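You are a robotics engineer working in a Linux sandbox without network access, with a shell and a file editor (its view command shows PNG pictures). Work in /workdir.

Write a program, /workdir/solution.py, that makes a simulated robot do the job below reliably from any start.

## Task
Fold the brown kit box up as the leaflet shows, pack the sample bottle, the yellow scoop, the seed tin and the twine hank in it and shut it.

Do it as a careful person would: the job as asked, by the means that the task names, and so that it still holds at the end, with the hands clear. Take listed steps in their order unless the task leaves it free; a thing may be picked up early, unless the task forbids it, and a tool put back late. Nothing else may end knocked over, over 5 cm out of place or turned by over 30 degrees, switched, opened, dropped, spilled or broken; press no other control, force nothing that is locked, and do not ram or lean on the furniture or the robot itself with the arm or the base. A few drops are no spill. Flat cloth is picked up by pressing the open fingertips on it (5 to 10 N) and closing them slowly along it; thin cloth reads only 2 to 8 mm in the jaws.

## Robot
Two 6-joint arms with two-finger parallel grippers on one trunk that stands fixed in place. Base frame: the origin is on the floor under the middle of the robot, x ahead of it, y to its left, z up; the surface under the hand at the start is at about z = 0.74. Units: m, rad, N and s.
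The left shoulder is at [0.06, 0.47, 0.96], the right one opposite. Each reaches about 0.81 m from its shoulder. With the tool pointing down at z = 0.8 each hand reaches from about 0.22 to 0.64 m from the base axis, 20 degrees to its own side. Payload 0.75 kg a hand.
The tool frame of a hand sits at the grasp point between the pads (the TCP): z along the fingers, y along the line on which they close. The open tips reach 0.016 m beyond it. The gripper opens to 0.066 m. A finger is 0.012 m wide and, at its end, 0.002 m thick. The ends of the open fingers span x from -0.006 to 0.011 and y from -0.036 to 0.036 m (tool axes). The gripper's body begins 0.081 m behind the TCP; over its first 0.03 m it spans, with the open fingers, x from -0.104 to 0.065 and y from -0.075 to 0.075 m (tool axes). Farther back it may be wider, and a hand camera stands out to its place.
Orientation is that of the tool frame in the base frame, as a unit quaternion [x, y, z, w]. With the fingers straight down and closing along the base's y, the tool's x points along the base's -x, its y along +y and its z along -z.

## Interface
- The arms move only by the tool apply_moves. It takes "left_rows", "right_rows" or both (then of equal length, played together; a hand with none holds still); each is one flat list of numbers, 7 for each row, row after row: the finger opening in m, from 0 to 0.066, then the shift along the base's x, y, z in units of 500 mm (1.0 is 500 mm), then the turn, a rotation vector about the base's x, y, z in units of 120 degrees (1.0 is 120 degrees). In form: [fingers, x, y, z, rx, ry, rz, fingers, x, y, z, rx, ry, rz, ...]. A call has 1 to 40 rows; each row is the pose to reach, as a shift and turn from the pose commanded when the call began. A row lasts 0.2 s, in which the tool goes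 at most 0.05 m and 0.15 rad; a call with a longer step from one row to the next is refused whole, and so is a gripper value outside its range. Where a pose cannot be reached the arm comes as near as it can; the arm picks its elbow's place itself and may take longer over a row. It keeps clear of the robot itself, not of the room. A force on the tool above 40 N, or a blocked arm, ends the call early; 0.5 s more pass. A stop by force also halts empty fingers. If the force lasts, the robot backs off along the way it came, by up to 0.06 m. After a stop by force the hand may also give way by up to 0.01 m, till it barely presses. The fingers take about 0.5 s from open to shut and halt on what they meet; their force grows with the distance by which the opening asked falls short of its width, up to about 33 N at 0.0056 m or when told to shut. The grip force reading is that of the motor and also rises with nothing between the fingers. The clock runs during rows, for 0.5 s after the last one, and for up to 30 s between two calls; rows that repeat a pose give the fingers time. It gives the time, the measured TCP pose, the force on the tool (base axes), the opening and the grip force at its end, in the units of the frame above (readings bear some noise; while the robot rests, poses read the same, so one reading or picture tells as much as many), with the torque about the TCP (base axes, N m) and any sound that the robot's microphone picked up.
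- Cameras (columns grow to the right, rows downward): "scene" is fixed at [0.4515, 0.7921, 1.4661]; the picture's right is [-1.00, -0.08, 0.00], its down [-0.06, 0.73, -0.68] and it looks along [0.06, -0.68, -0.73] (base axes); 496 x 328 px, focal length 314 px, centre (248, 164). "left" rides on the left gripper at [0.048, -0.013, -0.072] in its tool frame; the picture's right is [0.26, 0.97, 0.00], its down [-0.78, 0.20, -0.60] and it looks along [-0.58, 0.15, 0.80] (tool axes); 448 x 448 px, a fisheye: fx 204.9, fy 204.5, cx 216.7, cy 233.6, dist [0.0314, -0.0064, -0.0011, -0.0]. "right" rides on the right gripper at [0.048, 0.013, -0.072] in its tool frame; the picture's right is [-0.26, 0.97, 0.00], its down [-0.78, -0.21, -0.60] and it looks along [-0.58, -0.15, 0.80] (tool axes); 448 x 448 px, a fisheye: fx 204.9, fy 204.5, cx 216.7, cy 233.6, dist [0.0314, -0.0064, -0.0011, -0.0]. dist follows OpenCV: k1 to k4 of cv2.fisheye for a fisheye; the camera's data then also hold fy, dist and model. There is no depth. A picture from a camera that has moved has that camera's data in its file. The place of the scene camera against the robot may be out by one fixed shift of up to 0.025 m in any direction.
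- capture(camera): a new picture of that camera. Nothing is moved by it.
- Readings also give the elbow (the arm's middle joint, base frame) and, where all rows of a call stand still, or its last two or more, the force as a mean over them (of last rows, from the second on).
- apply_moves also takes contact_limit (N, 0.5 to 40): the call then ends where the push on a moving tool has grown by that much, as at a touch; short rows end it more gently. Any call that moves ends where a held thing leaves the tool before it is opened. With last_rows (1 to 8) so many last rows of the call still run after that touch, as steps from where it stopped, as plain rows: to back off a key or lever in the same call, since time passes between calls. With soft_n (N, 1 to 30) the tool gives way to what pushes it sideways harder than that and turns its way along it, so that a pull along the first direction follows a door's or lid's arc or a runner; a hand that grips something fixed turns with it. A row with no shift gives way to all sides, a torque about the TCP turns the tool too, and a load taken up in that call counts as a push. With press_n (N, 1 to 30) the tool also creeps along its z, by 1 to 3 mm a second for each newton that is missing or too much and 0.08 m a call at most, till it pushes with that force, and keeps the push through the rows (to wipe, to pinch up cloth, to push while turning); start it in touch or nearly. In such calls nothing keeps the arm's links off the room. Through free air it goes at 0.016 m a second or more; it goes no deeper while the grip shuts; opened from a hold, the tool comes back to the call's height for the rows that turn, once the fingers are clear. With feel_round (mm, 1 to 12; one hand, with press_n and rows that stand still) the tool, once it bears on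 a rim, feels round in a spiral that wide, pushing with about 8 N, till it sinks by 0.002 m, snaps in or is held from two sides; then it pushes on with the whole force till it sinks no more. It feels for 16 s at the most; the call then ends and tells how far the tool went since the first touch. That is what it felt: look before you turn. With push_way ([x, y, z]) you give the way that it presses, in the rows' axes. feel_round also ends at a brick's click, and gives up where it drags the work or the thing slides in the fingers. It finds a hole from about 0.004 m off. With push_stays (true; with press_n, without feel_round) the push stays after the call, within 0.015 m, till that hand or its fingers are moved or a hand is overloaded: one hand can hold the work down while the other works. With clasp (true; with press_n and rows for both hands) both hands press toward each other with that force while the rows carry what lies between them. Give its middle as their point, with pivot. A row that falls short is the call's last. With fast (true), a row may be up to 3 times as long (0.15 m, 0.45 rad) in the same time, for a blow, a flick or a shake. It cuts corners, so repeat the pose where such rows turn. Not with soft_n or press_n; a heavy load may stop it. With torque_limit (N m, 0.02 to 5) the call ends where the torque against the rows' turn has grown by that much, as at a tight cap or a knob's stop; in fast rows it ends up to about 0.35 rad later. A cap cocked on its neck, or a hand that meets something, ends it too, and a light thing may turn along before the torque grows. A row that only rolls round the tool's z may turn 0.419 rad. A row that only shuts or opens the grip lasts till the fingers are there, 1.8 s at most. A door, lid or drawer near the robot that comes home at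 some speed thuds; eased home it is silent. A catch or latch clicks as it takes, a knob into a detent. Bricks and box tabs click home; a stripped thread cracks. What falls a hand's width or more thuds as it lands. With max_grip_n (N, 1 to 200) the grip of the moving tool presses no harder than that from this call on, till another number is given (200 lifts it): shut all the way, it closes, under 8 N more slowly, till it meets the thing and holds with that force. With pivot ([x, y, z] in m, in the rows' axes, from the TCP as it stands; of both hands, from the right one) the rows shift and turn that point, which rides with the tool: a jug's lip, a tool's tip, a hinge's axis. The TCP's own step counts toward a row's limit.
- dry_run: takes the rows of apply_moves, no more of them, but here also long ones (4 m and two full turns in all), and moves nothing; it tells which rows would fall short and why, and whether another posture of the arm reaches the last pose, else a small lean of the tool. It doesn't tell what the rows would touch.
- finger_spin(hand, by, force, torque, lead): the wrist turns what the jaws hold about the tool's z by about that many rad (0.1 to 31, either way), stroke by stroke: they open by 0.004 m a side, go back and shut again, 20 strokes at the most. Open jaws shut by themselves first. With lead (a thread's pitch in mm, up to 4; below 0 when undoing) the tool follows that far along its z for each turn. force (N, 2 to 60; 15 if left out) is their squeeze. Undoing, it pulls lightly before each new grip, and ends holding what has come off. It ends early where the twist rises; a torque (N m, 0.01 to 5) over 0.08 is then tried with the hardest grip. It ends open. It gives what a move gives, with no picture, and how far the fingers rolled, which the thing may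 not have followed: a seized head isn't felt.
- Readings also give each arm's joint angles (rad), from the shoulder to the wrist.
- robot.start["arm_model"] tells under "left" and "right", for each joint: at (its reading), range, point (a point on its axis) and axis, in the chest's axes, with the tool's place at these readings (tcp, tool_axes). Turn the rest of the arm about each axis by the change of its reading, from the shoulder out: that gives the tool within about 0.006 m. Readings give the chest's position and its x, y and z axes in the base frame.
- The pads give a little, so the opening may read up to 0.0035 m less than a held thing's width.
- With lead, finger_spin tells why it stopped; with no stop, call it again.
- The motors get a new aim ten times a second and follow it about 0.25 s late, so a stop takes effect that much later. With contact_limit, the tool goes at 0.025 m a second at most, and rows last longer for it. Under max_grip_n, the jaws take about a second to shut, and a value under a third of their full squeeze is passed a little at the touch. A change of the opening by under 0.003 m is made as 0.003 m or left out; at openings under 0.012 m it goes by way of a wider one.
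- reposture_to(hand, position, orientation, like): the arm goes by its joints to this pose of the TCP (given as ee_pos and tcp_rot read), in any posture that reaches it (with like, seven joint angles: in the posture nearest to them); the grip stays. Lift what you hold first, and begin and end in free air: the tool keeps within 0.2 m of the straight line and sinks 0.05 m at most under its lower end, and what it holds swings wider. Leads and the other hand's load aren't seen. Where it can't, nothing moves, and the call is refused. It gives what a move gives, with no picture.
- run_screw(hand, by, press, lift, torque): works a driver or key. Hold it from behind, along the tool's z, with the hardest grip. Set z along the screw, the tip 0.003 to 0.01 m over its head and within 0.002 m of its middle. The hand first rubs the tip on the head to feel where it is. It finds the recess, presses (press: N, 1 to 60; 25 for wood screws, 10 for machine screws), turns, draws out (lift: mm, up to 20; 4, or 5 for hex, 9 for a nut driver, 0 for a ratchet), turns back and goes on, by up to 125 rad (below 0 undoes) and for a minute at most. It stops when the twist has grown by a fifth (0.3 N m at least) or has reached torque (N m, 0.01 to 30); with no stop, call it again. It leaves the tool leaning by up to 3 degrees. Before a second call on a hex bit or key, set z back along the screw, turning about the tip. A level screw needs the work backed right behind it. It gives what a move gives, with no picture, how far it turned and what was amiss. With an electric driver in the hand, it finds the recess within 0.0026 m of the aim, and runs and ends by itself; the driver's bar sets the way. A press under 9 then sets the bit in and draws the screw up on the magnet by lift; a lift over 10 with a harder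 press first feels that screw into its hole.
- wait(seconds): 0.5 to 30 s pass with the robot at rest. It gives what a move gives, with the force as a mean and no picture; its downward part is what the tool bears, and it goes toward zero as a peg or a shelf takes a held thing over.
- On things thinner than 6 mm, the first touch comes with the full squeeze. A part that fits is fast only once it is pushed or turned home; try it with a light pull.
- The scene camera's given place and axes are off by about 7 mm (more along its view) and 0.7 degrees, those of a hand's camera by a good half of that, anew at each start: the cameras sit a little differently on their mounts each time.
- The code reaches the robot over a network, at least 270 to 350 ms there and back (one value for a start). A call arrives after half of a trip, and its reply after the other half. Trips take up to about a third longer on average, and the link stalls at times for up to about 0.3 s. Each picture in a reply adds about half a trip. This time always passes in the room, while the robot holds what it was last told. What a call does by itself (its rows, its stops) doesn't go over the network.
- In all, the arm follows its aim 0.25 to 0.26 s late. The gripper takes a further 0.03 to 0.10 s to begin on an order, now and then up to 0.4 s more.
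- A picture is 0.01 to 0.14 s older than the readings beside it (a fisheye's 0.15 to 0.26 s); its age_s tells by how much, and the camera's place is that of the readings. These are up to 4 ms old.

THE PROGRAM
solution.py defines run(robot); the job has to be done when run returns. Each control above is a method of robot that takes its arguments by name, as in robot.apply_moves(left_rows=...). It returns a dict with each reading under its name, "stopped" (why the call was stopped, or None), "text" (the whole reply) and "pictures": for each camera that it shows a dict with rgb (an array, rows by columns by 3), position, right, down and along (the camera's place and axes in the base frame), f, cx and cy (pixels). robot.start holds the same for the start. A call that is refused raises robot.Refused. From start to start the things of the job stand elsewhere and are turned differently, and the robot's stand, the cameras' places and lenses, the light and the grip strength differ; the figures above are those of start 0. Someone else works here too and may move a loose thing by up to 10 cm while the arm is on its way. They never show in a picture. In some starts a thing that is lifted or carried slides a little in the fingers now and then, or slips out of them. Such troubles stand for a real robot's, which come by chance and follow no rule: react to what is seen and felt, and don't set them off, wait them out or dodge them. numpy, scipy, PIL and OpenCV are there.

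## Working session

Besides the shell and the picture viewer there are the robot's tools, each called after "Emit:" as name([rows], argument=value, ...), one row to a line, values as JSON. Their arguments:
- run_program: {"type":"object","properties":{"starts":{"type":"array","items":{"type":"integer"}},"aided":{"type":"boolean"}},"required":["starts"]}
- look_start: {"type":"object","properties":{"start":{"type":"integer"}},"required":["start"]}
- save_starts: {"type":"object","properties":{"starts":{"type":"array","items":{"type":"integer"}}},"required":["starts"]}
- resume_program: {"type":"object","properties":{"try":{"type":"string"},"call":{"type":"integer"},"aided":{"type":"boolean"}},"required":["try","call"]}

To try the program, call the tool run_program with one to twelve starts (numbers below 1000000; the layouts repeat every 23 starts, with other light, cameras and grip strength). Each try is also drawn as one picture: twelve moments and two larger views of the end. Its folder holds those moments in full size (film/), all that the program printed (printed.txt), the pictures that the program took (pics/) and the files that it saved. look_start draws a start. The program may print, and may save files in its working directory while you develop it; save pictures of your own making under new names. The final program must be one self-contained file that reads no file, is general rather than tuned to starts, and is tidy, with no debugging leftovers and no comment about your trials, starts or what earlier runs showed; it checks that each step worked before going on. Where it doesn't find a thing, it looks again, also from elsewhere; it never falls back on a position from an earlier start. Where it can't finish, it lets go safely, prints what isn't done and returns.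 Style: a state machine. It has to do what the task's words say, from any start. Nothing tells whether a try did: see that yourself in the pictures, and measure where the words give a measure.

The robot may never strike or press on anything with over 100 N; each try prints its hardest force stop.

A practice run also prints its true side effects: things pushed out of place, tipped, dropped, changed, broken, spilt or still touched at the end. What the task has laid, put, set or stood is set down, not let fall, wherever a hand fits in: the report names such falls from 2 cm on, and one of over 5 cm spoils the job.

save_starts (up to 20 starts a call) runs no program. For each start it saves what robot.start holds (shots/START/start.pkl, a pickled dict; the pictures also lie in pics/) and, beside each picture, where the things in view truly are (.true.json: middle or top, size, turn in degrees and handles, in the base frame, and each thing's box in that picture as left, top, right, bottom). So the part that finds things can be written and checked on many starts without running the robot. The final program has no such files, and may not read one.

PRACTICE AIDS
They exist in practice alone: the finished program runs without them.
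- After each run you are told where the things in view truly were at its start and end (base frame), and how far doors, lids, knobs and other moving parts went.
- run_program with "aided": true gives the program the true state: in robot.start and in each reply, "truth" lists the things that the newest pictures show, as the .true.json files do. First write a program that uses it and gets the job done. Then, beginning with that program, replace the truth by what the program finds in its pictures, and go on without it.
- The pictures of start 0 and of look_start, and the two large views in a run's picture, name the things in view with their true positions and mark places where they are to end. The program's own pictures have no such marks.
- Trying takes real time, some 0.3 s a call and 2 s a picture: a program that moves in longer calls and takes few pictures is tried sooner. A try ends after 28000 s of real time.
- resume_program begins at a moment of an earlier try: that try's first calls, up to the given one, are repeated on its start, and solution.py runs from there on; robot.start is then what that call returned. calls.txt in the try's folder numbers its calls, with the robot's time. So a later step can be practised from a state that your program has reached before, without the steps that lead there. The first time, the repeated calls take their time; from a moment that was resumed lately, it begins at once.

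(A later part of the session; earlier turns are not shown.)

Emit:
run_program(starts=[46,47,48,49,50,51,52,53], aided=true)

```text
start 46: the program ran to its end; ended at 1309 s after 570 calls; force stops 3, the hardest at 52 N; side effects: kit roll is still touched; picture: runs/074_start46/film.png
truly, at the start (base frame, m): brown kit box middle [0.47, 0.252, 0.741], turned -11.0 degrees; sample bottle middle [0.573, -0.021, 0.759], turned -90.0 degrees; brown kit box inside top [0.47, 0.254, 0.743], turned -11.0 degrees; yellow scoop middle [0.574, -0.127, 0.759], turned -90.0 degrees; seed tin middle [0.488, -0.013, 0.759], turned -90.0 degrees; twine hank middle [0.489, -0.123, 0.759], turned -90.0 degrees; brown kit box left front ear middle [0.332, 0.187, 0.741], turned to -0.0 degrees (shut 90.0, open 0.0); brown kit box left side middle [0.349, 0.276, 0.741], turned to 0.0 degrees (shut 90.0, open 0.0); brown kit box front wall middle [0.453, 0.166, 0.741], turned to -0.0 degrees (shut 90.0, open 0.0); brown kit box wall top middle [0.448, 0.141, 0.741], turned to -0.0 degrees (shut 90.0, open 0.0); brown kit box inner wall middle [0.444, 0.117, 0.741], turned to -0.0 degrees (shut 90.0, open 0.0); brown kit box left back ear middle [0.366, 0.362, 0.741], turned to 0.0 degrees (shut 90.0, open 0.0); brown kit box back wall middle [0.487, 0.339, 0.741], turned to -0.0 degrees (shut 90.0, open 0.0); brown kit box right front ear middle [0.574, 0.14, 0.741], turned to -0.0 degrees (shut 90.0, open 0.0); brown kit box right side middle [0.591, 0.229, 0.741], turned to 0.0 degrees (shut 90.0, open 0.0); brown kit box left lid wing middle [0.392, 0.445, 0.741], turned to 0.0 degrees (shut 90.0, open 0.0)
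truly, at the end (base frame, m): brown kit box middle [0.385, 0.206, 0.741], turned -16.0 degrees; sample bottle middle [0.344, 0.195, 0.752], turned -18.0 degrees; brown kit box inside top [0.385, 0.207, 0.743], turned -16.0 degrees; yellow scoop middle [0.429, 0.222, 0.752], turned -17.0 degrees; seed tin middle [0.346, 0.256, 0.752], turned -18.0 degrees; twine hank middle [0.425, 0.176, 0.752], turned -16.0 degrees; brown kit box wall top middle [0.367, 0.145, 0.785], turned to 88.0 degrees (shut 90.0, open 0.0); brown kit box front wall middle [0.366, 0.142, 0.763], turned to 90.3 degrees (shut 90.0, open 0.0); brown kit box inner wall middle [0.368, 0.149, 0.764], turned to 91.0 degrees (shut 90.0, open 0.0); brown kit box lid flap middle [0.409, 0.289, 0.902], turned to 54.9 degrees (shut 90.0, open 0.0); brown kit box right side middle [0.482, 0.177, 0.763], turned to 89.2 degrees (shut 90.0, open 0.0); brown kit box left lid wing middle [0.314, 0.314, 0.834], turned to 87.4 degrees (shut 90.0, open 0.0); brown kit box right back ear middle [0.477, 0.246, 0.763], turned to 86.4 degrees (shut 90.0, open 0.0); brown kit box left side middle [0.287, 0.234, 0.763], turned to 89.6 degrees (shut 90.0, open 0.0); brown kit box lid middle [0.413, 0.302, 0.831], turned to 49.6 degrees (shut 90.0, open 0.0); brown kit box back wall middle [0.408, 0.286, 0.755], turned to 39.9 degrees (shut 90.0, open 0.0)
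truly, parts that move: brown kit box left front ear turns from 90 (shut) to 0 (open) degrees: -0 at the start, -76.5 to 158.8 on the way, 89.8 at the end; brown kit box left side turns from 90 (shut) to 0 (open) degrees: 0 at the start, 0 to 160.4 on the way, 89.6 at the end; brown kit box front wall turns from 90 (shut) to 0 (open) degrees: -0 at the start, -0 to 90.7 on the way, 90.3 at the end; brown kit box wall top turns from 90 (shut) to 0 (open) degrees: -0 at the start, -0 to 96.9 on the way, 88 at the end; brown kit box inner wall turns from 90 (shut) to 0 (open) degrees: -0 at the start, -0.1 to 111.2 on the way, 91 at the end; brown kit box left back ear turns from 90 (shut) to 0 (open) degrees: 0 at the start, -76.5 to 159.1 on the way, 85.1 at the end; brown kit box back wall turns from 90 (shut) to 0 (open) degrees: -0 at the start, -1 to 90.6 on the way, 39.9 at the end; brown kit box right front ear turns from 90 (shut) to 0 (open) degrees: -0 at the start, -75.2 to 156.3 on the way, 89.8 at the end

start 47: the program ran to its end; ended at 995 s after 427 calls; force stops 1, the hardest at 51 N; side effects: none; picture: runs/074_start47/film.png
truly, at the start (base frame, m): brown kit box middle [0.434, 0.327, 0.741], turned 26.0 degrees; sample bottle middle [0.506, -0.09, 0.759], turned -125.0 degrees; brown kit box inside top [0.434, 0.329, 0.743], turned 26.0 degrees; yellow scoop middle [0.445, -0.178, 0.759], turned -125.0 degrees; seed tin middle [0.441, -0.035, 0.759], turned -125.0 degrees; twine hank middle [0.378, -0.126, 0.759], turned -125.0 degrees; goods board middle [0.442, -0.103, 0.748], turned -125.0 degrees; brown kit box left side middle [0.324, 0.273, 0.741], turned to 0.0 degrees (shut 90.0, open 0.0); brown kit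 box left front ear middle [0.364, 0.192, 0.741], turned to -0.0 degrees (shut 90.0, open 0.0); brown kit box left back ear middle [0.285, 0.352, 0.741], turned to 0.0 degrees (shut 90.0, open 0.0); brown kit box front wall middle [0.473, 0.248, 0.741], turned to -0.0 degrees (shut 90.0, open 0.0); brown kit box back wall middle [0.396, 0.406, 0.741], turned to -0.0 degrees (shut 90.0, open 0.0); brown kit box wall top middle [0.484, 0.225, 0.741], turned to -0.0 degrees (shut 90.0, open 0.0); brown kit box inner wall middle [0.495, 0.203, 0.741], turned to -0.0 degrees (shut 90.0, open 0.0); brown kit box left lid wing middle [0.256, 0.434, 0.741], turned to 0.0 degrees (shut 90.0, open 0.0); brown kit box lid middle [0.359, 0.481, 0.741], turned to -0.0 degrees (shut 90.0, open 0.0)
truly, at the end (base frame, m): brown kit box middle [0.287, 0.44, 0.742], turned -101.0 degrees; sample bottle middle [0.506, -0.09, 0.759], turned -125.0 degrees; brown kit box inside top [0.289, 0.439, 0.743], turned -101.0 degrees; yellow scoop middle [0.445, -0.178, 0.759], turned -125.0 degrees; seed tin middle [0.441, -0.035, 0.759], turned -125.0 degrees; twine hank middle [0.378, -0.126, 0.759], turned -125.0 degrees; brown kit box right back ear middle [0.354, 0.322, 0.763], turned to -4.3 degrees (shut 90.0, open 0.0); brown kit box back wall middle [0.374, 0.423, 0.742], turned to -0.2 degrees (shut 90.0, open 0.0); brown kit box right side middle [0.268, 0.34, 0.763], turned to 90.2 degrees (shut 90.0, open 0.0); brown kit box right lid wing middle [0.437, 0.297, 0.742], turned to 0.3 degrees (shut 90.0, open 0.0); brown kit box lid middle [0.456, 0.408, 0.742], turned to 0.1 degrees (shut 90.0, open 0.0); brown kit box right front ear middle [0.211, 0.379, 0.763], turned to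 89.6 degrees (shut 90.0, open 0.0); brown kit box wall top middle [0.225, 0.452, 0.785], turned to 81.4 degrees (shut 90.0, open 0.0); brown kit box inner wall middle [0.228, 0.451, 0.764], turned to 97.6 degrees (shut 90.0, open 0.0); brown kit box front wall middle [0.222, 0.452, 0.763], turned to 89.4 degrees (shut 90.0, open 0.0); brown kit box left back ear middle [0.391, 0.535, 0.763], turned to -27.9 degrees (shut 90.0, open 0.0)
truly, parts that move: brown kit box left side turns from 90 (shut) to 0 (open) degrees: 0 at the start, 0 to 152 on the way, 90 at the end; brown kit box left front ear turns from 90 (shut) to 0 (open) degrees: -0 at the start, -44.4 to 160.4 on the way, 89.6 at the end; brown kit box left back ear turns from 90 (shut) to 0 (open) degrees: 0 at the start, -44.4 to 0.1 on the way, -27.9 at the end; brown kit box front wall turns from 90 (shut) to 0 (open) degrees: -0 at the start, -0 to 90.6 on the way, 89.4 at the end; brown kit box back wall turns from 90 (shut) to 0 (open) degrees: -0 at the start, -1.9 to 0.1 on the way, -0.2 at the end; brown kit box wall top turns from 90 (shut) to 0 (open) degrees: -0 at the start, -0 to 104.3 on the way, 81.4 at the end; brown kit box inner wall turns from 90 (shut) to 0 (open) degrees: -0 at the start, -0.1 to 109.1 on the way, 97.6 at the end; brown kit box left lid wing turns from 90 (shut) to 0 (open) degrees: 0 at the start, 0 to 0 on the way, 0 at the end

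start 48: the program ran to its end; ended at 1357 s after 600 calls; force stops 1, the hardest at 54 N; side effects: kit seed was dropped, not set down; seed tin was let fall 5 cm into its place; picture: runs/074_start48/film.png
truly, at the start (base frame, m): brown kit box middle [0.433, 0.102, 0.741], turned 13.0 degrees; sample bottle middle [0.531, -0.285, 0.759], turned -177.0 degrees; brown kit box inside top [0.433, 0.104, 0.743], turned 13.0 degrees; yellow scoop middle [0.424, -0.291, 0.759], turned -177.0 degrees; seed tin middle [0.534, -0.199, 0.759], turned -177.0 degrees; twine hank middle [0.425, -0.206, 0.759], turned -177.0 degrees; brown kit box left side middle [0.313, 0.074, 0.741], turned to 0.0 degrees (shut 90.0, open 0.0); goods board middle [0.482, -0.242, 0.748], turned -177.0 degrees; brown kit box left front ear middle [0.333, -0.014, 0.741], turned to -0.0 degrees (shut 90.0, open 0.0); brown kit box front wall middle [0.453, 0.016, 0.741], turned to -0.0 degrees (shut 90.0, open 0.0); brown kit box left back ear middle [0.294, 0.16, 0.741], turned to 0.0 degrees (shut 90.0, open 0.0); brown kit box wall top middle [0.458, -0.008, 0.741], turned to -0.0 degrees (shut 90.0, open 0.0); brown kit box back wall middle [0.413, 0.188, 0.741], turned to -0.0 degrees (shut 90.0, open 0.0); brown kit box inner wall middle [0.464, -0.032, 0.741], turned to -0.0 degrees (shut 90.0, open 0.0); brown kit box left lid wing middle [0.284, 0.246, 0.741], turned to 0.0 degrees (shut 90.0, open 0.0); brown kit box right side middle [0.553, 0.129, 0.741], turned to 0.0 degrees (shut 90.0, open 0.0)
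truly, at the end (base frame, m): brown kit box middle [0.348, 0.157, 0.741], turned -25.0 degrees; sample bottle middle [0.306, 0.139, 0.752], turned -26.0 degrees; brown kit box inside top [0.349, 0.159, 0.743], turned -25.0 degrees; yellow scoop middle [0.401, 0.154, 0.752], turned -11.0 degrees; seed tin middle [0.313, 0.2, 0.752], turned -25.0 degrees; twine hank middle [0.385, 0.101, 0.752], turned -19.0 degrees; brown kit box right side middle [0.44, 0.114, 0.763], turned to 90.5 degrees (shut 90.0, open 0.0); brown kit box wall top middle [0.321, 0.1, 0.785], turned to 83.5 degrees (shut 90.0, open 0.0); brown kit box inner wall middle [0.323, 0.103, 0.764], turned to 95.5 degrees (shut 90.0, open 0.0); brown kit box front wall middle [0.32, 0.097, 0.763], turned to 89.4 degrees (shut 90.0, open 0.0); brown kit box right back ear middle [0.446, 0.184, 0.763], turned to 84.9 degrees (shut 90.0, open 0.0); brown kit box back wall middle [0.385, 0.235, 0.752], turned to 28.5 degrees (shut 90.0, open 0.0); brown kit box left side middle [0.256, 0.2, 0.763], turned to 90.1 degrees (shut 90.0, open 0.0); brown kit box left back ear middle [0.306, 0.249, 0.763], turned to 84.2 degrees (shut 90.0, open 0.0); brown kit box right lid wing middle [0.502, 0.256, 0.806], turned to 88.5 degrees (shut 90.0, open 0.0); brown kit box lid middle [0.416, 0.301, 0.79], turned to -1.3 degrees (shut 90.0, open 0.0)
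truly, parts that move: brown kit box left side turns from 90 (shut) to 0 (open) degrees: 0 at the start, 0 to 162.1 on the way, 90.1 at the end; brown kit box left front ear turns from 90 (shut) to 0 (open) degrees: -0 at the start, -78.9 to 156.7 on the way, 89.5 at the end; brown kit box front wall turns from 90 (shut) to 0 (open) degrees: -0 at the start, -0 to 91 on the way, 89.4 at the end; brown kit box left back ear turns from 90 (shut) to 0 (open) degrees: 0 at the start, -78.9 to 157.5 on the way, 84.2 at the end; brown kit box wall top turns from 90 (shut) to 0 (open) degrees: -0 at the start, -0 to 97.7 on the way, 83.5 at the end; brown kit box back wall turns from 90 (shut) to 0 (open) degrees: -0 at the start, -1.3 to 36.4 on the way, 28.5 at the end; brown kit box inner wall turns from 90 (shut) to 0 (open) degrees: -0 at the start, -0.1 to 110.2 on the way, 95.5 at the end; brown kit box left lid wing turns from 90 (shut) to 0 (open) degrees: 0 at the start, 0 to 164.7 on the way, 89.5 at the end

start 49: the program ran to its end; ended at 1288 s after 576 calls; force stops 0; side effects: none; picture: runs/074_start49/film.png
truly, at the start (base frame, m): brown kit box middle [0.421, 0.289, 0.741], turned -76.0 degrees; sample bottle middle [0.431, -0.017, 0.759], turned 16.0 degrees; brown kit box inside top [0.423, 0.29, 0.743], turned -76.0 degrees; yellow scoop middle [0.534, 0.012, 0.759], turned 16.0 degrees; seed tin middle [0.446, -0.101, 0.759], turned 16.0 degrees; twine hank middle [0.552, -0.071, 0.759], turned 16.0 degrees; goods board middle [0.488, -0.048, 0.748], turned 16.0 degrees; brown kit box left side middle [0.39, 0.409, 0.741], turned to 0.0 degrees (shut 90.0, open 0.0); brown kit box back wall middle [0.506, 0.311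, 0.741], turned to -0.0 degrees (shut 90.0, open 0.0); brown kit box left back ear middle [0.475, 0.43, 0.741], turned to 0.0 degrees (shut 90.0, open 0.0); brown kit box front wall middle [0.335, 0.267, 0.741], turned to -0.0 degrees (shut 90.0, open 0.0); brown kit box right front ear middle [0.364, 0.148, 0.741], turned to 0.0 degrees (shut 90.0, open 0.0); brown kit box left front ear middle [0.303, 0.386, 0.741], turned to -0.0 degrees (shut 90.0, open 0.0); brown kit box wall top middle [0.311, 0.261, 0.741], turned to -0.0 degrees (shut 90.0, open 0.0); brown kit box lid middle [0.587, 0.332, 0.741], turned to -0.0 degrees (shut 90.0, open 0.0); brown kit box left lid wing middle [0.561, 0.442, 0.741], turned to 0.0 degrees (shut 90.0, open 0.0)
truly, at the end (base frame, m): brown kit box middle [0.37, 0.175, 0.741], turned -18.0 degrees; brown kit box inside top [0.371, 0.177, 0.743], turned -18.0 degrees; brown kit box left back ear middle [0.316, 0.259, 0.763], turned to 89.3 degrees (shut 90.0, open 0.0); brown kit box back wall middle [0.391, 0.24, 0.763], turned to 87.0 degrees (shut 90.0, open 0.0); brown kit box lid middle [0.372, 0.182, 0.785], turned to 92.8 degrees (shut 90.0, open 0.0); brown kit box left lid wing middle [0.279, 0.209, 0.769], turned to 88.1 degrees (shut 90.0, open 0.0); brown kit box left side middle [0.273, 0.206, 0.763], turned to 89.4 degrees (shut 90.0, open 0.0); brown kit box wall top middle [0.351, 0.115, 0.785], turned to 84.8 degrees (shut 90.0, open 0.0); brown kit box left front ear middle [0.28, 0.138, 0.763], turned to 89.5 degrees (shut 90.0, open 0.0); brown kit box lid flap middle [0.354, 0.123, 0.768], turned to 86.6 degrees (shut 90.0, open 0.0); brown kit box inner wall middle [0.352, 0.118, 0.764], turned to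 94.2 degrees (shut 90.0, open 0.0); brown kit box front wall middle [0.35, 0.112, 0.763], turned to 89.3 degrees (shut 90.0, open 0.0); brown kit box right lid wing middle [0.464, 0.15, 0.769], turned to 90.0 degrees (shut 90.0, open 0.0); brown kit box right side middle [0.467, 0.145, 0.763], turned to 89.3 degrees (shut 90.0, open 0.0); goods board middle [0.487, -0.05, 0.748], turned 14.0 degrees; red tray middle [0.714, -0.39, 0.752], turned -90.0 degrees
truly, parts that move: brown kit box left side turns from 90 (shut) to 0 (open) degrees: 0 at the start, 0 to 149.9 on the way, 89.4 at the end; brown kit box back wall turns from 90 (shut) to 0 (open) degrees: -0 at the start, -0.8 to 90.6 on the way, 87 at the end; brown kit box left back ear turns from 90 (shut) to 0 (open) degrees: 0 at the start, -30.4 to 157.4 on the way, 89.3 at the end; brown kit box front wall turns from 90 (shut) to 0 (open) degrees: -0 at the start, -0 to 90.7 on the way, 89.3 at the end; brown kit box right front ear turns from 90 (shut) to 0 (open) degrees: 0 at the start, -41.8 to 159.1 on the way, 90.1 at the end; brown kit box left front ear turns from 90 (shut) to 0 (open) degrees: -0 at the start, -30.1 to 161.1 on the way, 89.5 at the end; brown kit box wall top turns from 90 (shut) to 0 (open) degrees: -0 at the start, -0 to 103.8 on the way, 84.8 at the end; brown kit box lid turns from 90 (shut) to 0 (open) degrees: -0 at the start, -0.8 to 92.8 on the way, 92.8 at the end

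start 50: the program ran to its end; ended at 1145 s after 526 calls; force stops 2, the hardest at 50 N; side effects: none; picture: runs/074_start50/film.png
truly, at the start (base frame, m): brown kit box middle [0.412, 0.322, 0.741], turned -33.0 degrees; sample bottle middle [0.368, -0.015, 0.759], turned 13.0 degrees; brown kit box inside top [0.412, 0.323, 0.743], turned -33.0 degrees; yellow scoop middle [0.472, 0.009, 0.759], turned 13.0 degrees; seed tin middle [0.379, -0.1, 0.759], turned 13.0 degrees; twine hank middle [0.486, -0.075, 0.759], turned 13.0 degrees; goods board middle [0.424, -0.048, 0.748], turned 13.0 degrees; brown kit box wall top middle [0.35, 0.227, 0.741], turned to -0.0 degrees (shut 90.0, open 0.0); brown kit box front wall middle [0.364, 0.248, 0.741], turned to -0.0 degrees (shut 90.0, open 0.0); brown kit box inner wall middle [0.337, 0.206, 0.741], turned to -0.0 degrees (shut 90.0, open 0.0); brown kit box left front ear middle [0.259, 0.312, 0.741], turned to -0.0 degrees (shut 90.0, open 0.0); brown kit box right front ear middle [0.466, 0.18, 0.741], turned to -0.0 degrees (shut 90.0, open 0.0); brown kit box left side middle [0.308, 0.389, 0.741], turned to 0.0 degrees (shut 90.0, open 0.0); brown kit box right side middle [0.515, 0.255, 0.741], turned to 0.0 degrees (shut 90.0, open 0.0); brown kit box back wall middle [0.459, 0.396, 0.741], turned to -0.0 degrees (shut 90.0, open 0.0); brown kit box left back ear middle [0.355, 0.462, 0.741], turned to 0.0 degrees (shut 90.0, open 0.0)
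truly, at the end (base frame, m): brown kit box middle [0.368, 0.173, 0.741], turned -16.0 degrees; brown kit box inside top [0.369, 0.174, 0.743], turned -16.0 degrees; brown kit box left back ear middle [0.312, 0.255, 0.763], turned to 89.3 degrees (shut 90.0, open 0.0); brown kit box back wall middle [0.387, 0.237, 0.763], turned to 87.2 degrees (shut 90.0, open 0.0); brown kit box lid middle [0.37, 0.179, 0.782], turned to 94.8 degrees (shut 90.0, open 0.0); brown kit box left lid wing middle [0.276, 0.205, 0.766], turned to 87.5 degrees (shut 90.0, open 0.0); brown kit box left side middle [0.271, 0.201, 0.763], turned to 89.5 degrees (shut 90.0, open 0.0); brown kit box wall top middle [0.351, 0.111, 0.785], turned to 81.3 degrees (shut 90.0, open 0.0); brown kit box left front ear middle [0.279, 0.132, 0.763], turned to 89.5 degrees (shut 90.0, open 0.0); brown kit box lid flap middle [0.353, 0.119, 0.763], turned to 84.7 degrees (shut 90.0, open 0.0); brown kit box inner wall middle [0.352, 0.115, 0.764], turned to 97.6 degrees (shut 90.0, open 0.0); brown kit box front wall middle [0.35, 0.108, 0.763], turned to 89.4 degrees (shut 90.0, open 0.0); brown kit box right side middle [0.466, 0.144, 0.763], turned to 89.8 degrees (shut 90.0, open 0.0); goods board middle [0.424, -0.049, 0.748], turned 13.0 degrees; red tray middle [0.614, -0.44, 0.752], turned -90.0 degrees; dosing cup middle [0.604, -0.63, 0.925], turned -90.0 degrees
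truly, parts that move: brown kit box wall top turns from 90 (shut) to 0 (open) degrees: -0 at the start, -0 to 98 on the way, 81.3 at the end; brown kit box front wall turns from 90 (shut) to 0 (open) degrees: -0 at the start, -0 to 90.6 on the way, 89.4 at the end; brown kit box inner wall turns from 90 (shut) to 0 (open) degrees: -0 at the start, -0.1 to 110.1 on the way, 97.6 at the end; brown kit box left front ear turns from 90 (shut) to 0 (open) degrees: -0 at the start, -78.9 to 158.2 on the way, 89.5 at the end; brown kit box right front ear turns from 90 (shut) to 0 (open) degrees: -0 at the start, -78.9 to 160.2 on the way, 89.5 at the end; brown kit box left side turns from 90 (shut) to 0 (open) degrees: 0 at the start, 0 to 161.8 on the way, 89.5 at the end; brown kit box right side turns from 90 (shut) to 0 (open) degrees: 0 at the start, 0 to 161.8 on the way, 89.8 at the end; brown kit box back wall turns from 90 (shut) to 0 (open) degrees: -0 at the start, -1.2 to 90.6 on the way, 87.2 at the end

start 51: the program ran to its end; ended at 1123 s after 510 calls; force stops 2, the hardest at 51 N; side effects: none; picture: runs/074_start51/film.png
truly, at the start (base frame, m): brown kit box middle [0.387, 0.262, 0.741], turned -141.0 degrees; sample bottle middle [0.439, -0.101, 0.759], turned -7.0 degrees; brown kit box inside top [0.388, 0.261, 0.743], turned -141.0 degrees; yellow scoop middle [0.545, -0.114, 0.759], turned -7.0 degrees; seed tin middle [0.421, -0.185, 0.759], turned -7.0 degrees; twine hank middle [0.53, -0.198, 0.759], turned -7.0 degrees; goods board middle [0.48, -0.152, 0.748], turned -7.0 degrees; brown kit box right lid wing middle [0.41, 0.056, 0.741], turned to 0.0 degrees (shut 90.0, open 0.0); brown kit box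 right side middle [0.292, 0.184, 0.741], turned to 0.0 degrees (shut 90.0, open 0.0); brown kit box back wall middle [0.443, 0.194, 0.741], turned to -0.0 degrees (shut 90.0, open 0.0); brown kit box front wall middle [0.331, 0.33, 0.741], turned to -0.0 degrees (shut 90.0, open 0.0); brown kit box right back ear middle [0.348, 0.116, 0.741], turned to 0.0 degrees (shut 90.0, open 0.0); brown kit box right front ear middle [0.235, 0.254, 0.741], turned to -0.0 degrees (shut 90.0, open 0.0); brown kit box wall top middle [0.316, 0.349, 0.741], turned to -0.0 degrees (shut 90.0, open 0.0); brown kit box inner wall middle [0.3, 0.368, 0.741], turned to -0.0 degrees (shut 90.0, open 0.0); brown kit box left side middle [0.483, 0.34, 0.741], turned to 0.0 degrees (shut 90.0, open 0.0)
truly, at the end (base frame, m): brown kit box middle [0.375, 0.169, 0.741], turned -18.0 degrees; brown kit box inside top [0.376, 0.171, 0.743], turned -18.0 degrees; brown kit box left back ear middle [0.322, 0.254, 0.763], turned to 89.3 degrees (shut 90.0, open 0.0); brown kit box back wall middle [0.397, 0.233, 0.763], turned to 87.1 degrees (shut 90.0, open 0.0); brown kit box left lid wing middle [0.284, 0.205, 0.767], turned to 87.5 degrees (shut 90.0, open 0.0); brown kit box lid middle [0.378, 0.176, 0.783], turned to 94.3 degrees (shut 90.0, open 0.0); brown kit box left side middle [0.279, 0.201, 0.763], turned to 89.6 degrees (shut 90.0, open 0.0); brown kit box wall top middle [0.355, 0.109, 0.784], turned to 91.3 degrees (shut 90.0, open 0.0); brown kit box left front ear middle [0.285, 0.133, 0.763], turned to 89.5 degrees (shut 90.0, open 0.0); brown kit box lid flap middle [0.358, 0.117, 0.764], turned to 85.2 degrees (shut 90.0, open 0.0); brown kit box inner wall middle [0.357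, 0.112, 0.763], turned to 87.8 degrees (shut 90.0, open 0.0); brown kit box front wall middle [0.354, 0.106, 0.763], turned to 89.3 degrees (shut 90.0, open 0.0); brown kit box right side middle [0.472, 0.137, 0.763], turned to 90.4 degrees (shut 90.0, open 0.0); goods board middle [0.48, -0.152, 0.748], turned -7.0 degrees; red tray middle [0.614, -0.39, 0.752], turned -90.0 degrees; dosing cup middle [0.604, -0.58, 0.925], turned -90.0 degrees
truly, parts that move: brown kit box right lid wing turns from 90 (shut) to 0 (open) degrees: 0 at the start, 0 to 162.3 on the way, 87.6 at the end; brown kit box right side turns from 90 (shut) to 0 (open) degrees: 0 at the start, 0 to 161.1 on the way, 90.4 at the end; brown kit box back wall turns from 90 (shut) to 0 (open) degrees: -0 at the start, -1.6 to 90.6 on the way, 87.1 at the end; brown kit box front wall turns from 90 (shut) to 0 (open) degrees: -0 at the start, -0 to 90.6 on the way, 89.3 at the end; brown kit box right back ear turns from 90 (shut) to 0 (open) degrees: 0 at the start, -78.9 to 157.8 on the way, 89.4 at the end; brown kit box right front ear turns from 90 (shut) to 0 (open) degrees: -0 at the start, -78.9 to 159.1 on the way, 89.5 at the end; brown kit box wall top turns from 90 (shut) to 0 (open) degrees: -0 at the start, -0 to 97.7 on the way, 91.3 at the end; brown kit box inner wall turns from 90 (shut) to 0 (open) degrees: -0 at the start, -0.1 to 109.9 on the way, 87.8 at the end

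start 52: the program ran to its end; ended at 1016 s after 456 calls; force stops 1, the hardest at 56 N; side effects: none; picture: runs/074_start52/film.png
truly, at the start (base frame, m): brown kit box middle [0.433, 0.146, 0.741], turned 20.0 degrees; sample bottle middle [0.425, -0.279, 0.759], turned 86.0 degrees; brown kit box inside top [0.432, 0.148, 0.743], turned 20.0 degrees; yellow scoop middle [0.432, -0.173, 0.759], turned 86.0 degrees; seed tin middle [0.51, -0.293, 0.759], turned 86.0 degrees; twine hank middle [0.517, -0.183, 0.759], turned 86.0 degrees; brown kit box left side middle [0.317, 0.105, 0.741], turned to 0.0 degrees (shut 90.0, open 0.0); brown kit box left front ear middle [0.347, 0.02, 0.741], turned to -0.0 degrees (shut 90.0, open 0.0); goods board middle [0.473, -0.236, 0.748], turned 86.0 degrees; brown kit box left back ear middle [0.288, 0.188, 0.741], turned to 0.0 degrees (shut 90.0, open 0.0); brown kit box front wall middle [0.462, 0.063, 0.741], turned to -0.0 degrees (shut 90.0, open 0.0); brown kit box wall top middle [0.471, 0.04, 0.741], turned to -0.0 degrees (shut 90.0, open 0.0); brown kit box inner wall middle [0.479, 0.017, 0.741], turned to -0.0 degrees (shut 90.0, open 0.0); brown kit box back wall middle [0.403, 0.23, 0.741], turned to -0.0 degrees (shut 90.0, open 0.0); brown kit box left lid wing middle [0.268, 0.272, 0.741], turned to 0.0 degrees (shut 90.0, open 0.0); brown kit box lid middle [0.375, 0.308, 0.741], turned to -0.0 degrees (shut 90.0, open 0.0)
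truly, at the end (base frame, m): brown kit box middle [0.293, 0.444, 0.742], turned -108.0 degrees; brown kit box inside top [0.295, 0.443, 0.743], turned -108.0 degrees; yellow scoop middle [0.432, -0.173, 0.759], turned 86.0 degrees; seed tin middle [0.51, -0.293, 0.759], turned 86.0 degrees; twine hank middle [0.517, -0.183, 0.759], turned 86.0 degrees; brown kit box right lid wing middle [0.423, 0.282, 0.742], turned to 0.1 degrees (shut 90.0, open 0.0); brown kit box right back ear middle [0.344, 0.319, 0.763], turned to -2.0 degrees (shut 90.0, open 0.0); brown kit box right side middle [0.262, 0.347, 0.763], turned to 90.0 degrees (shut 90.0, open 0.0); brown kit box back wall middle [0.377, 0.416, 0.742], turned to -0.1 degrees (shut 90.0, open 0.0); brown kit box wall top middle [0.233, 0.463, 0.785], turned to 81.0 degrees (shut 90.0, open 0.0); brown kit box lid middle [0.456, 0.39, 0.742], turned to 0.2 degrees (shut 90.0, open 0.0); brown kit box front wall middle [0.23, 0.465, 0.763], turned to 89.4 degrees (shut 90.0, open 0.0); brown kit box left side middle [0.325, 0.54, 0.763], turned to 90.0 degrees (shut 90.0, open 0.0); brown kit box lid flap middle [0.531, 0.365, 0.742], turned to 0.0 degrees (shut 90.0, open 0.0); brown kit box left back ear middle [0.408, 0.529, 0.763], turned to -39.2 degrees (shut 90.0, open 0.0); brown kit box left lid wing middle [0.494, 0.496, 0.742], turned to 0.5 degrees (shut 90.0, open 0.0)
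truly, parts that move: brown kit box left side turns from 90 (shut) to 0 (open) degrees: 0 at the start, 0 to 161.4 on the way, 90 at the end; brown kit box left front ear turns from 90 (shut) to 0 (open) degrees: -0 at the start, -78.9 to 158.6 on the way, 89.6 at the end; brown kit box left back ear turns from 90 (shut) to 0 (open) degrees: 0 at the start, -78.9 to 0.4 on the way, -39.2 at the end; brown kit box front wall turns from 90 (shut) to 0 (open) degrees: -0 at the start, -0 to 90.6 on the way, 89.4 at the end; brown kit box wall top turns from 90 (shut) to 0 (open) degrees: -0 at the start, -0 to 96.9 on the way, 81 at the end; brown kit box inner wall turns from 90 (shut) to 0 (open) degrees: -0 at the start, -0.1 to 110.8 on the way, 97.9 at the end; brown kit box back wall turns from 90 (shut) to 0 (open) degrees: -0 at the start, -0.7 to 0.1 on the way, -0.1 at the end; brown kit box left lid wing turns from 90 (shut) to 0 (open) degrees: 0 at the start, 0 to 0.6 on the way, 0.5 at the end

start 53: the program ran to its end; ended at 501 s after 233 calls; force stops 0; side effects: none; picture: runs/074_start53/film.png
truly, at the start (base frame, m): brown kit box middle [0.306, 0.214, 0.741], turned 30.0 degrees; sample bottle middle [0.478, -0.252, 0.759], turned -177.0 degrees; brown kit box inside top [0.305, 0.215, 0.743], turned 30.0 degrees; yellow scoop middle [0.371, -0.257, 0.759], turned -177.0 degrees; seed tin middle [0.482, -0.166, 0.759], turned -177.0 degrees; twine hank middle [0.372, -0.172, 0.759], turned -177.0 degrees; brown kit box wall top middle [0.363, 0.116, 0.741], turned to -0.0 degrees (shut 90.0, open 0.0); brown kit box inner wall middle [0.376, 0.095, 0.741], turned to -0.0 degrees (shut 90.0, open 0.0); brown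 kit box front wall middle [0.351, 0.138, 0.741], turned to -0.0 degrees (shut 90.0, open 0.0); brown kit box left front ear middle [0.246, 0.074, 0.741], turned to -0.0 degrees (shut 90.0, open 0.0); brown kit box left side middle [0.2, 0.152, 0.741], turned to 0.0 degrees (shut 90.0, open 0.0); brown kit box right front ear middle [0.458, 0.198, 0.741], turned to -0.0 degrees (shut 90.0, open 0.0); brown kit box right side middle [0.413, 0.276, 0.741], turned to 0.0 degrees (shut 90.0, open 0.0); brown kit box back wall middle [0.262, 0.29, 0.741], turned to -0.0 degrees (shut 90.0, open 0.0); goods board middle [0.429, -0.209, 0.748], turned -177.0 degrees; brown kit box left back ear middle [0.156, 0.228, 0.741], turned to 0.0 degrees (shut 90.0, open 0.0)
truly, at the end (base frame, m): brown kit box middle [0.458, 0.363, 0.742], turned 156.0 degrees; sample bottle middle [0.478, -0.252, 0.759], turned -177.0 degrees; brown kit box inside top [0.457, 0.362, 0.743], turned 156.0 degrees; yellow scoop middle [0.371, -0.257, 0.759], turned -177.0 degrees; seed tin middle [0.482, -0.166, 0.759], turned -177.0 degrees; twine hank middle [0.372, -0.172, 0.759], turned -177.0 degrees; brown kit box lid flap middle [0.356, 0.135, 0.742], turned to 0.2 degrees (shut 90.0, open 0.0); brown kit box inner wall middle [0.49, 0.436, 0.794], turned to 84.1 degrees (shut 90.0, open 0.0); brown kit box wall top middle [0.496, 0.45, 0.778], turned to 7.3 degrees (shut 90.0, open 0.0); brown kit box lid middle [0.388, 0.207, 0.742], turned to 0.0 degrees (shut 90.0, open 0.0); brown kit box front wall middle [0.49, 0.436, 0.759], turned to 52.0 degrees (shut 90.0, open 0.0); brown kit box left front ear middle [0.552, 0.392, 0.763], turned to 86.8 degrees (shut 90.0, open 0.0); brown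 kit box right front ear middle [0.416, 0.452, 0.763], turned to 87.2 degrees (shut 90.0, open 0.0); brown kit box left side middle [0.55, 0.322, 0.763], turned to 89.6 degrees (shut 90.0, open 0.0); brown kit box right lid wing middle [0.284, 0.25, 0.742], turned to 0.2 degrees (shut 90.0, open 0.0); brown kit box right side middle [0.365, 0.405, 0.763], turned to 89.7 degrees (shut 90.0, open 0.0)
truly, parts that move: brown kit box wall top turns from 90 (shut) to 0 (open) degrees: -0 at the start, -0 to 17.9 on the way, 7.3 at the end; brown kit box inner wall turns from 90 (shut) to 0 (open) degrees: -0 at the start, -0.1 to 140.2 on the way, 84.1 at the end; brown kit box front wall turns from 90 (shut) to 0 (open) degrees: -0 at the start, -0 to 90.6 on the way, 52 at the end; brown kit box left front ear turns from 90 (shut) to 0 (open) degrees: -0 at the start, -72.5 to 157.8 on the way, 86.8 at the end; brown kit box left side turns from 90 (shut) to 0 (open) degrees: 0 at the start, 0 to 159.1 on the way, 89.6 at the end; brown kit box right front ear turns from 90 (shut) to 0 (open) degrees: -0 at the start, -74.4 to 158.8 on the way, 87.2 at the end; brown kit box right side turns from 90 (shut) to 0 (open) degrees: 0 at the start, 0 to 159.6 on the way, 89.7 at the end; brown kit box back wall turns from 90 (shut) to 0 (open) degrees: -0 at the start, -4.9 to 0.1 on the way, -0.4 at the end
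```

```bash
cd /workdir && for s in 46 47 48; do echo "== $s"; cut -c1-150 runs/074_start$s/out.txt; done
```

```text
== 46
layout 0
fold_up left side psi158 r373 c5 t8+51 ls=71 
carry  c29 t59+11 
  ! stopped in row 2 (left hand): the force on the tool passed its limit at 52 N (the readings
press_flat left side psi116 r403 c34 t70+28 ls=92 lfe=-39(+8) lbe=-39 
carry  c49 t98+15 
fold_up right side psi89 r457 c56 t113+50 rs=34 
fold_up right side psi91 r458 c81 t163+24 rs=72 lfe=-31(-9) 
  ! stopped in row 2 (left hand): the force on the tool passed its limit at 52 N (the readings
press_flat right side psi92 r459 c93 t188+27 rs=90 rfe=-36 lfe=-26(-15) rbe=-36 
carry  c107 t215+16 
turn_ear right front ear c120 t241+21 rfe=86 
turn_ear left front ear c127 t262+25 lfe=85 
fold_up inner psi68 r434 c134 t286+32 T=7 I=15 
curl inner c151 t319+29 T=42(-5) I=20(+4) 
fold_up front psi74 r416 c162 t348+37 F=43 
roll  c179 t385+26 F=90 T=78 I=101 rfe=90 lfe=90 
  ! heard: click, click
press_ridge  c192 t411+10 T=85(-5) I=94(+4) 
turn_ear right back ear c197 t421+29 rbe=86 
turn_ear left back ear c205 t450+23 lbe=85 
carry  c215 t481+14 
fold_up right wing psi86 r484 c220 t495+51 rw=88 
carry  c245 t546+13 
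fold_up left wing psi90 r472 c250 t559+72 lw=88 
carry  c285 t630+14 
fold_up flap psi80 r416 c296 t657+61 flap=47 
raise_back  c328 t718+20 
put seed tin r(-25,180,0) c352 t794+11 
put seed tin l(0,0,0) c364 t824+14 B=38 ttle:252,-166,19,-72 coop:285,-267,19,-72  tin:-52,23,12,1 hank:203,-289,19,-72
put twine hank r(0,0,0) c379 t858+11 
put twine hank l(0,180,0) c391 t888+13 ttle:254,-156,19,-71 coop:289,-256,19,-71  tin:-52,24,12,1 hank:46,-18,12,1
put yellow scoop r(-35,180,0) c412 t941+12 
put yellow scoop l(0,0,0) c424 t973+14 ttle:254,-156,19,-71 coop:37,28,12,0  tin:-52,24,12,1 hank:46,-18,12,1
put sample bottle r(-40,180,-20) c439 t1006+11 
put sample bottle l(0,0,0) c453 t1038+13 ttle:-36,-20,12,0 coop:37,28,12,0  tin:-50,35,12,-1 hank:47,-17,12,0
push_over  c470 t1070+19 L=63 lbe=89 
take_over  c477 t1088+14 B=90 L=64 rbe=90(-4) flap=53 
  ! stopped in row 4 (right hand): the force on the tool passed its limit at 49 N (the reading
squeeze  9,110 p5.7 c495 t1122+4 B=85(+6) L=76(-8) flap=83(+28) TROUBLE stopped in row 4 (right hand): the force on the tool
tuck  c483 t1103+23 B=85(+6) L=76(-8) flap=83(+28) TROUBLE stopped in row 4 (right hand): the force on the tool
RECOVER stopped in row 4 (right hand): the force on the to
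survey  c499 t1134+5 B=51(-12) L=45(+14) rbe=86 flap=48(+77) 
carry  c503 t1138+14 
push_over  c514 t1167+17 T=88 I=91 L=70(-7) 
take_over  c521 t1184+14 B=85 L=78 lbe=89 rbe=89 flap=53(+49) 
tuck  c527 t1199+8 B=91 L=82 flap=53(+38) 
press  c532 t1206+24 B=90 L=64(+4) flap=22(+63) 
take_over  c543 t1230+19 B=52(+40) L=53(+18) rbe=86 flap=29(+60) TROUBLE the box does not show where it should
RECOVER the box does not show where it should
survey  c550 t1259+5 
carry  c552 t1264+5 B=39(+12) L=50(+4) flap=56(+21) TROUBLE the box does not show where it should
hold_down  c552 t1264+5 B=39(+12) L=50(+4) flap=56(+21) TROUBLE the box does not show where it should
RECOVER the box does not show where it should
survey  c557 t1277+3 
carry  c559 t1280+13 
ABORT too many shut
end t1308 F=89 T=88 I=91 B=40 L=50 rs=89 rfe=90 ls=90 lfe=90 lbe=85 lw=87 rbe=86 rw=88 flap=55 ttle:-36,-22,12,-2 coop:38,28,12,-1  tin:-51,37,12,-2 h
== 47
layout 1
drag  c5 t8+10 
fold_up left side psi119 r386 c10 t18+47 ls=26 
fold_up left side psi119 r386 c34 t65+26 ls=76 
  ! stopped in row 2 (left hand): the force on the tool passed its limit at 51 N (the readings
press_flat left side psi118 r384 c47 t91+28 ls=86 lfe=-28 lbe=-28 
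carry  c63 t119+15 
fold_up right side psi88 r440 c70 t134+62 rs=70 
press_flat right side psi89 r442 c103 t196+26 rs=90 rfe=-37 rbe=-37 
carry  c117 t222+15 
turn_ear right front ear c130 t247+19 rfe=86 
turn_ear left front ear c137 t266+23 lfe=86 
fold_up inner psi67 r435 c144 t290+41 T=20(-14) I=3(+14) 
curl inner c165 t331+33 T=54(-19) 
fold_up front psi73 r423 c178 t364+35 F=42 
roll  c195 t399+29 F=89 T=79 I=100 rfe=90 ls=90 lfe=90 
  ! heard: click, click
press_ridge  c211 t428+10 T=81 I=98 
turn_ear right back ear c216 t438+27 rbe=-4(-34) TROUBLE the box does not show where it should
RECOVER the box does not show where it should
survey  c227 t474+13 TROUBLE the box is not to be found
survey  c236 t496+13 TROUBLE the box is not to be found
survey  c245 t518+13 TROUBLE the box is not to be found
carry  c251 t531+8 TROUBLE the box does not show where it should
hold_down  c251 t531+8 TROUBLE the box does not show where it should
RECOVER the box does not show where it should
survey  c256 t547+16 TROUBLE the box is not to be found
survey  c265 t572+13 TROUBLE the box is not to be found
survey  c274 t593+13 TROUBLE the box is not to be found
carry  c280 t606+8 TROUBLE the box does not show where it should
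hold_down  c280 t606+8 TROUBLE the box does not show where it should
RECOVER the box does not show where it should
survey  c285 t623+16 TROUBLE the box is not to be found
survey  c294 t648+13 TROUBLE the box is not to be found
survey  c303 t670+13 TROUBLE the box is not to be found
carry  c309 t683+8 TROUBLE the box does not show where it should
hold_down  c309 t683+8 TROUBLE the box does not show where it should
RECOVER the box does not show where it should
survey  c314 t700+16 TROUBLE the box is not to be found
survey  c323 t725+13 TROUBLE the box is not to be found
survey  c332 t746+13 TROUBLE the box is not to be found
carry  c338 t759+8 TROUBLE the box does not show where it should
hold_down  c338 t759+8 TROUBLE the box does not show where it should
RECOVER the box does not show where it should
survey  c343 t776+16 TROUBLE the box is not to be found
survey  c352 t801+13 TROUBLE the box is not to be found
survey  c361 t822+13 TROUBLE the box is not to be found
carry  c367 t835+8 TROUBLE the box does not show where it should
hold_down  c367 t835+8 TROUBLE the box does not show where it should
RECOVER the box does not show where it should
survey  c372 t852+16 TROUBLE the box is not to be found
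survey  c381 t876+13 TROUBLE the box is not to be found
survey  c390 t898+13 TROUBLE the box is not to be found
carry  c396 t911+8 TROUBLE the box does not show where it should
hold_down  c396 t911+8 TROUBLE the box does not show where it should
RECOVER the box does not show where it should
survey  c401 t927+16 TROUBLE the box is not to be found
survey  c410 t952+13 TROUBLE the box is not to be found
survey  c419 t973+13 TROUBLE the box is not to be found
carry  c425 t986+8 TROUBLE the box does not show where it should
hold_down  c425 t986+8 TROUBLE the box does not show where it should
ABORT too many recover
end t994 F=89 T=81 I=98 rs=90 rfe=90 ls=90 lfe=90 lbe=-28 rbe=-4 ttle:478,316,19,-24 coop:576,273,19,-24  tin:437,242,19,-24 hank:538,197,19,-24
== 48
layout 2
drag  c9 t17+10 
fold_up left side psi124 r394 c14 t28+47 ls=71 
press_flat left side psi124 r394 c38 t75+29 ls=94 lfe=-42(+15) lbe=-42 
carry  c53 t104+15 
fold_up right side psi90 r456 c60 t120+48 rs=72 
  ! stopped in row 2 (left hand): the force on the tool passed its limit at 54 N (the readings
press_flat right side psi90 r455 c85 t168+27 rs=90 rbe=-37 rfe=-37 
carry  c100 t195+16 
turn_ear right front ear c111 t219+19 rfe=86 
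turn_ear left front ear c118 t238+24 ls=89 lfe=84 
fold_up inner psi69 r428 c125 t263+31 T=7 I=13 
curl inner c142 t294+29 T=44 I=17 
fold_up front psi74 r411 c153 t322+36 F=31 
fold_up front psi75 r413 c170 t359+22 F=46 
roll  c180 t380+26 F=89 T=79 I=100 ls=90 lfe=90 rfe=90 
  ! heard: click, click
press_ridge  c193 t406+10 
turn_ear right back ear c198 t416+27 rbe=85(-4) 
turn_ear left back ear c206 t443+25 lbe=85 
carry  c216 t476+14 
fold_up right wing psi86 r475 c221 t490+51 rw=89 
carry  c246 t541+12 
fold_up left wing psi88 r476 c251 t553+50 lw=90 
carry  c276 t603+14 
fold_up flap psi81 r415 c287 t629+43 flap=45 
raise_back  c309 t672+20 
put sample bottle r(0,180,0) c325 t724+12 
put sample bottle l(0,0,0) c337 t755+14 B=36 ttle:-37,-20,12,-1 coop:161,-466,19,17  tin:245,-350,19,17 hank:141,-383,19,17
put yellow scoop r(0,180,0) c352 t787+12 
put yellow scoop l(0,0,0) c364 t818+14 ttle:-37,-20,12,-1 coop:39,27,12,-1  tin:245,-350,19,17 hank:141,-383,19,17
put seed tin r(0,180,0) c381 t857+12 
put seed tin l(0,0,0) c393 t889+14 ttle:-35,-31,12,4 coop:39,26,12,0  tin:-48,26,12,1 hank:149,-385,19,18
put twine hank r(0,0,0) c408 t921+12 
put twine hank l(0,180,0) c420 t952+14 ttle:-35,-30,12,3 coop:39,26,12,-2  tin:-48,26,12,0 hank:47,-20,12,1
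put sample bottle l(0,0,0) c436 t982+12 ttle:-38,-17,12,1 coop:39,26,12,-2  tin:-49,43,12,1 hank:47,-19,12,1
put seed tin l(0,0,0) c452 t1014+2 B=26(+6) lbe=87(-4) TROUBLE the box does not show where it shouldttle:-36,-17,66,1 coop:40,27,59,-1  tin:-47,42,68,
RECOVER the box does not show where it should
survey  c457 t1028+2 
put seed tin l(0,0,0) c466 t1049+2 TROUBLE the box does not show where it shouldttle:-31,-39,34,0 coop:45,10,44,2  tin:-43,33,70,3 hank:48,-24,31,1
RECOVER the box does not show where it should
survey  c471 t1058+2 
put seed tin l(0,0,0) c480 t1074+11 ttle:-29,-39,12,-1 coop:51,4,12,1  tin:-50,24,12,0 hank:55,-33,12,4
RECOVER the twine hank is not where a hand can take it
survey  c496 t1104+3 
search  c498 t1107+43 TROUBLE a good is not to be found
RECOVER a good is not to be found
survey  c519 t1159+2 
search  c521 t1161+43 TROUBLE a good is not to be found
RECOVER a good is not to be found
survey  c542 t1213+2 
RECOVER the twine hank is not in the jaws
survey  c563 t1267+3 
RECOVER the twine hank is not in the jaws
survey  c583 t1315+2 
ABORT too many recover
end t1357 F=89 T=83 I=96 B=28 flap=45 rs=90 rbe=85 rw=88 ls=90 lfe=90 lbe=84 lw=90 rfe=90 ttle:-30,-34,12,-1 coop:49,20,12,14  tin:-50,24,12,0 hank:57
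```

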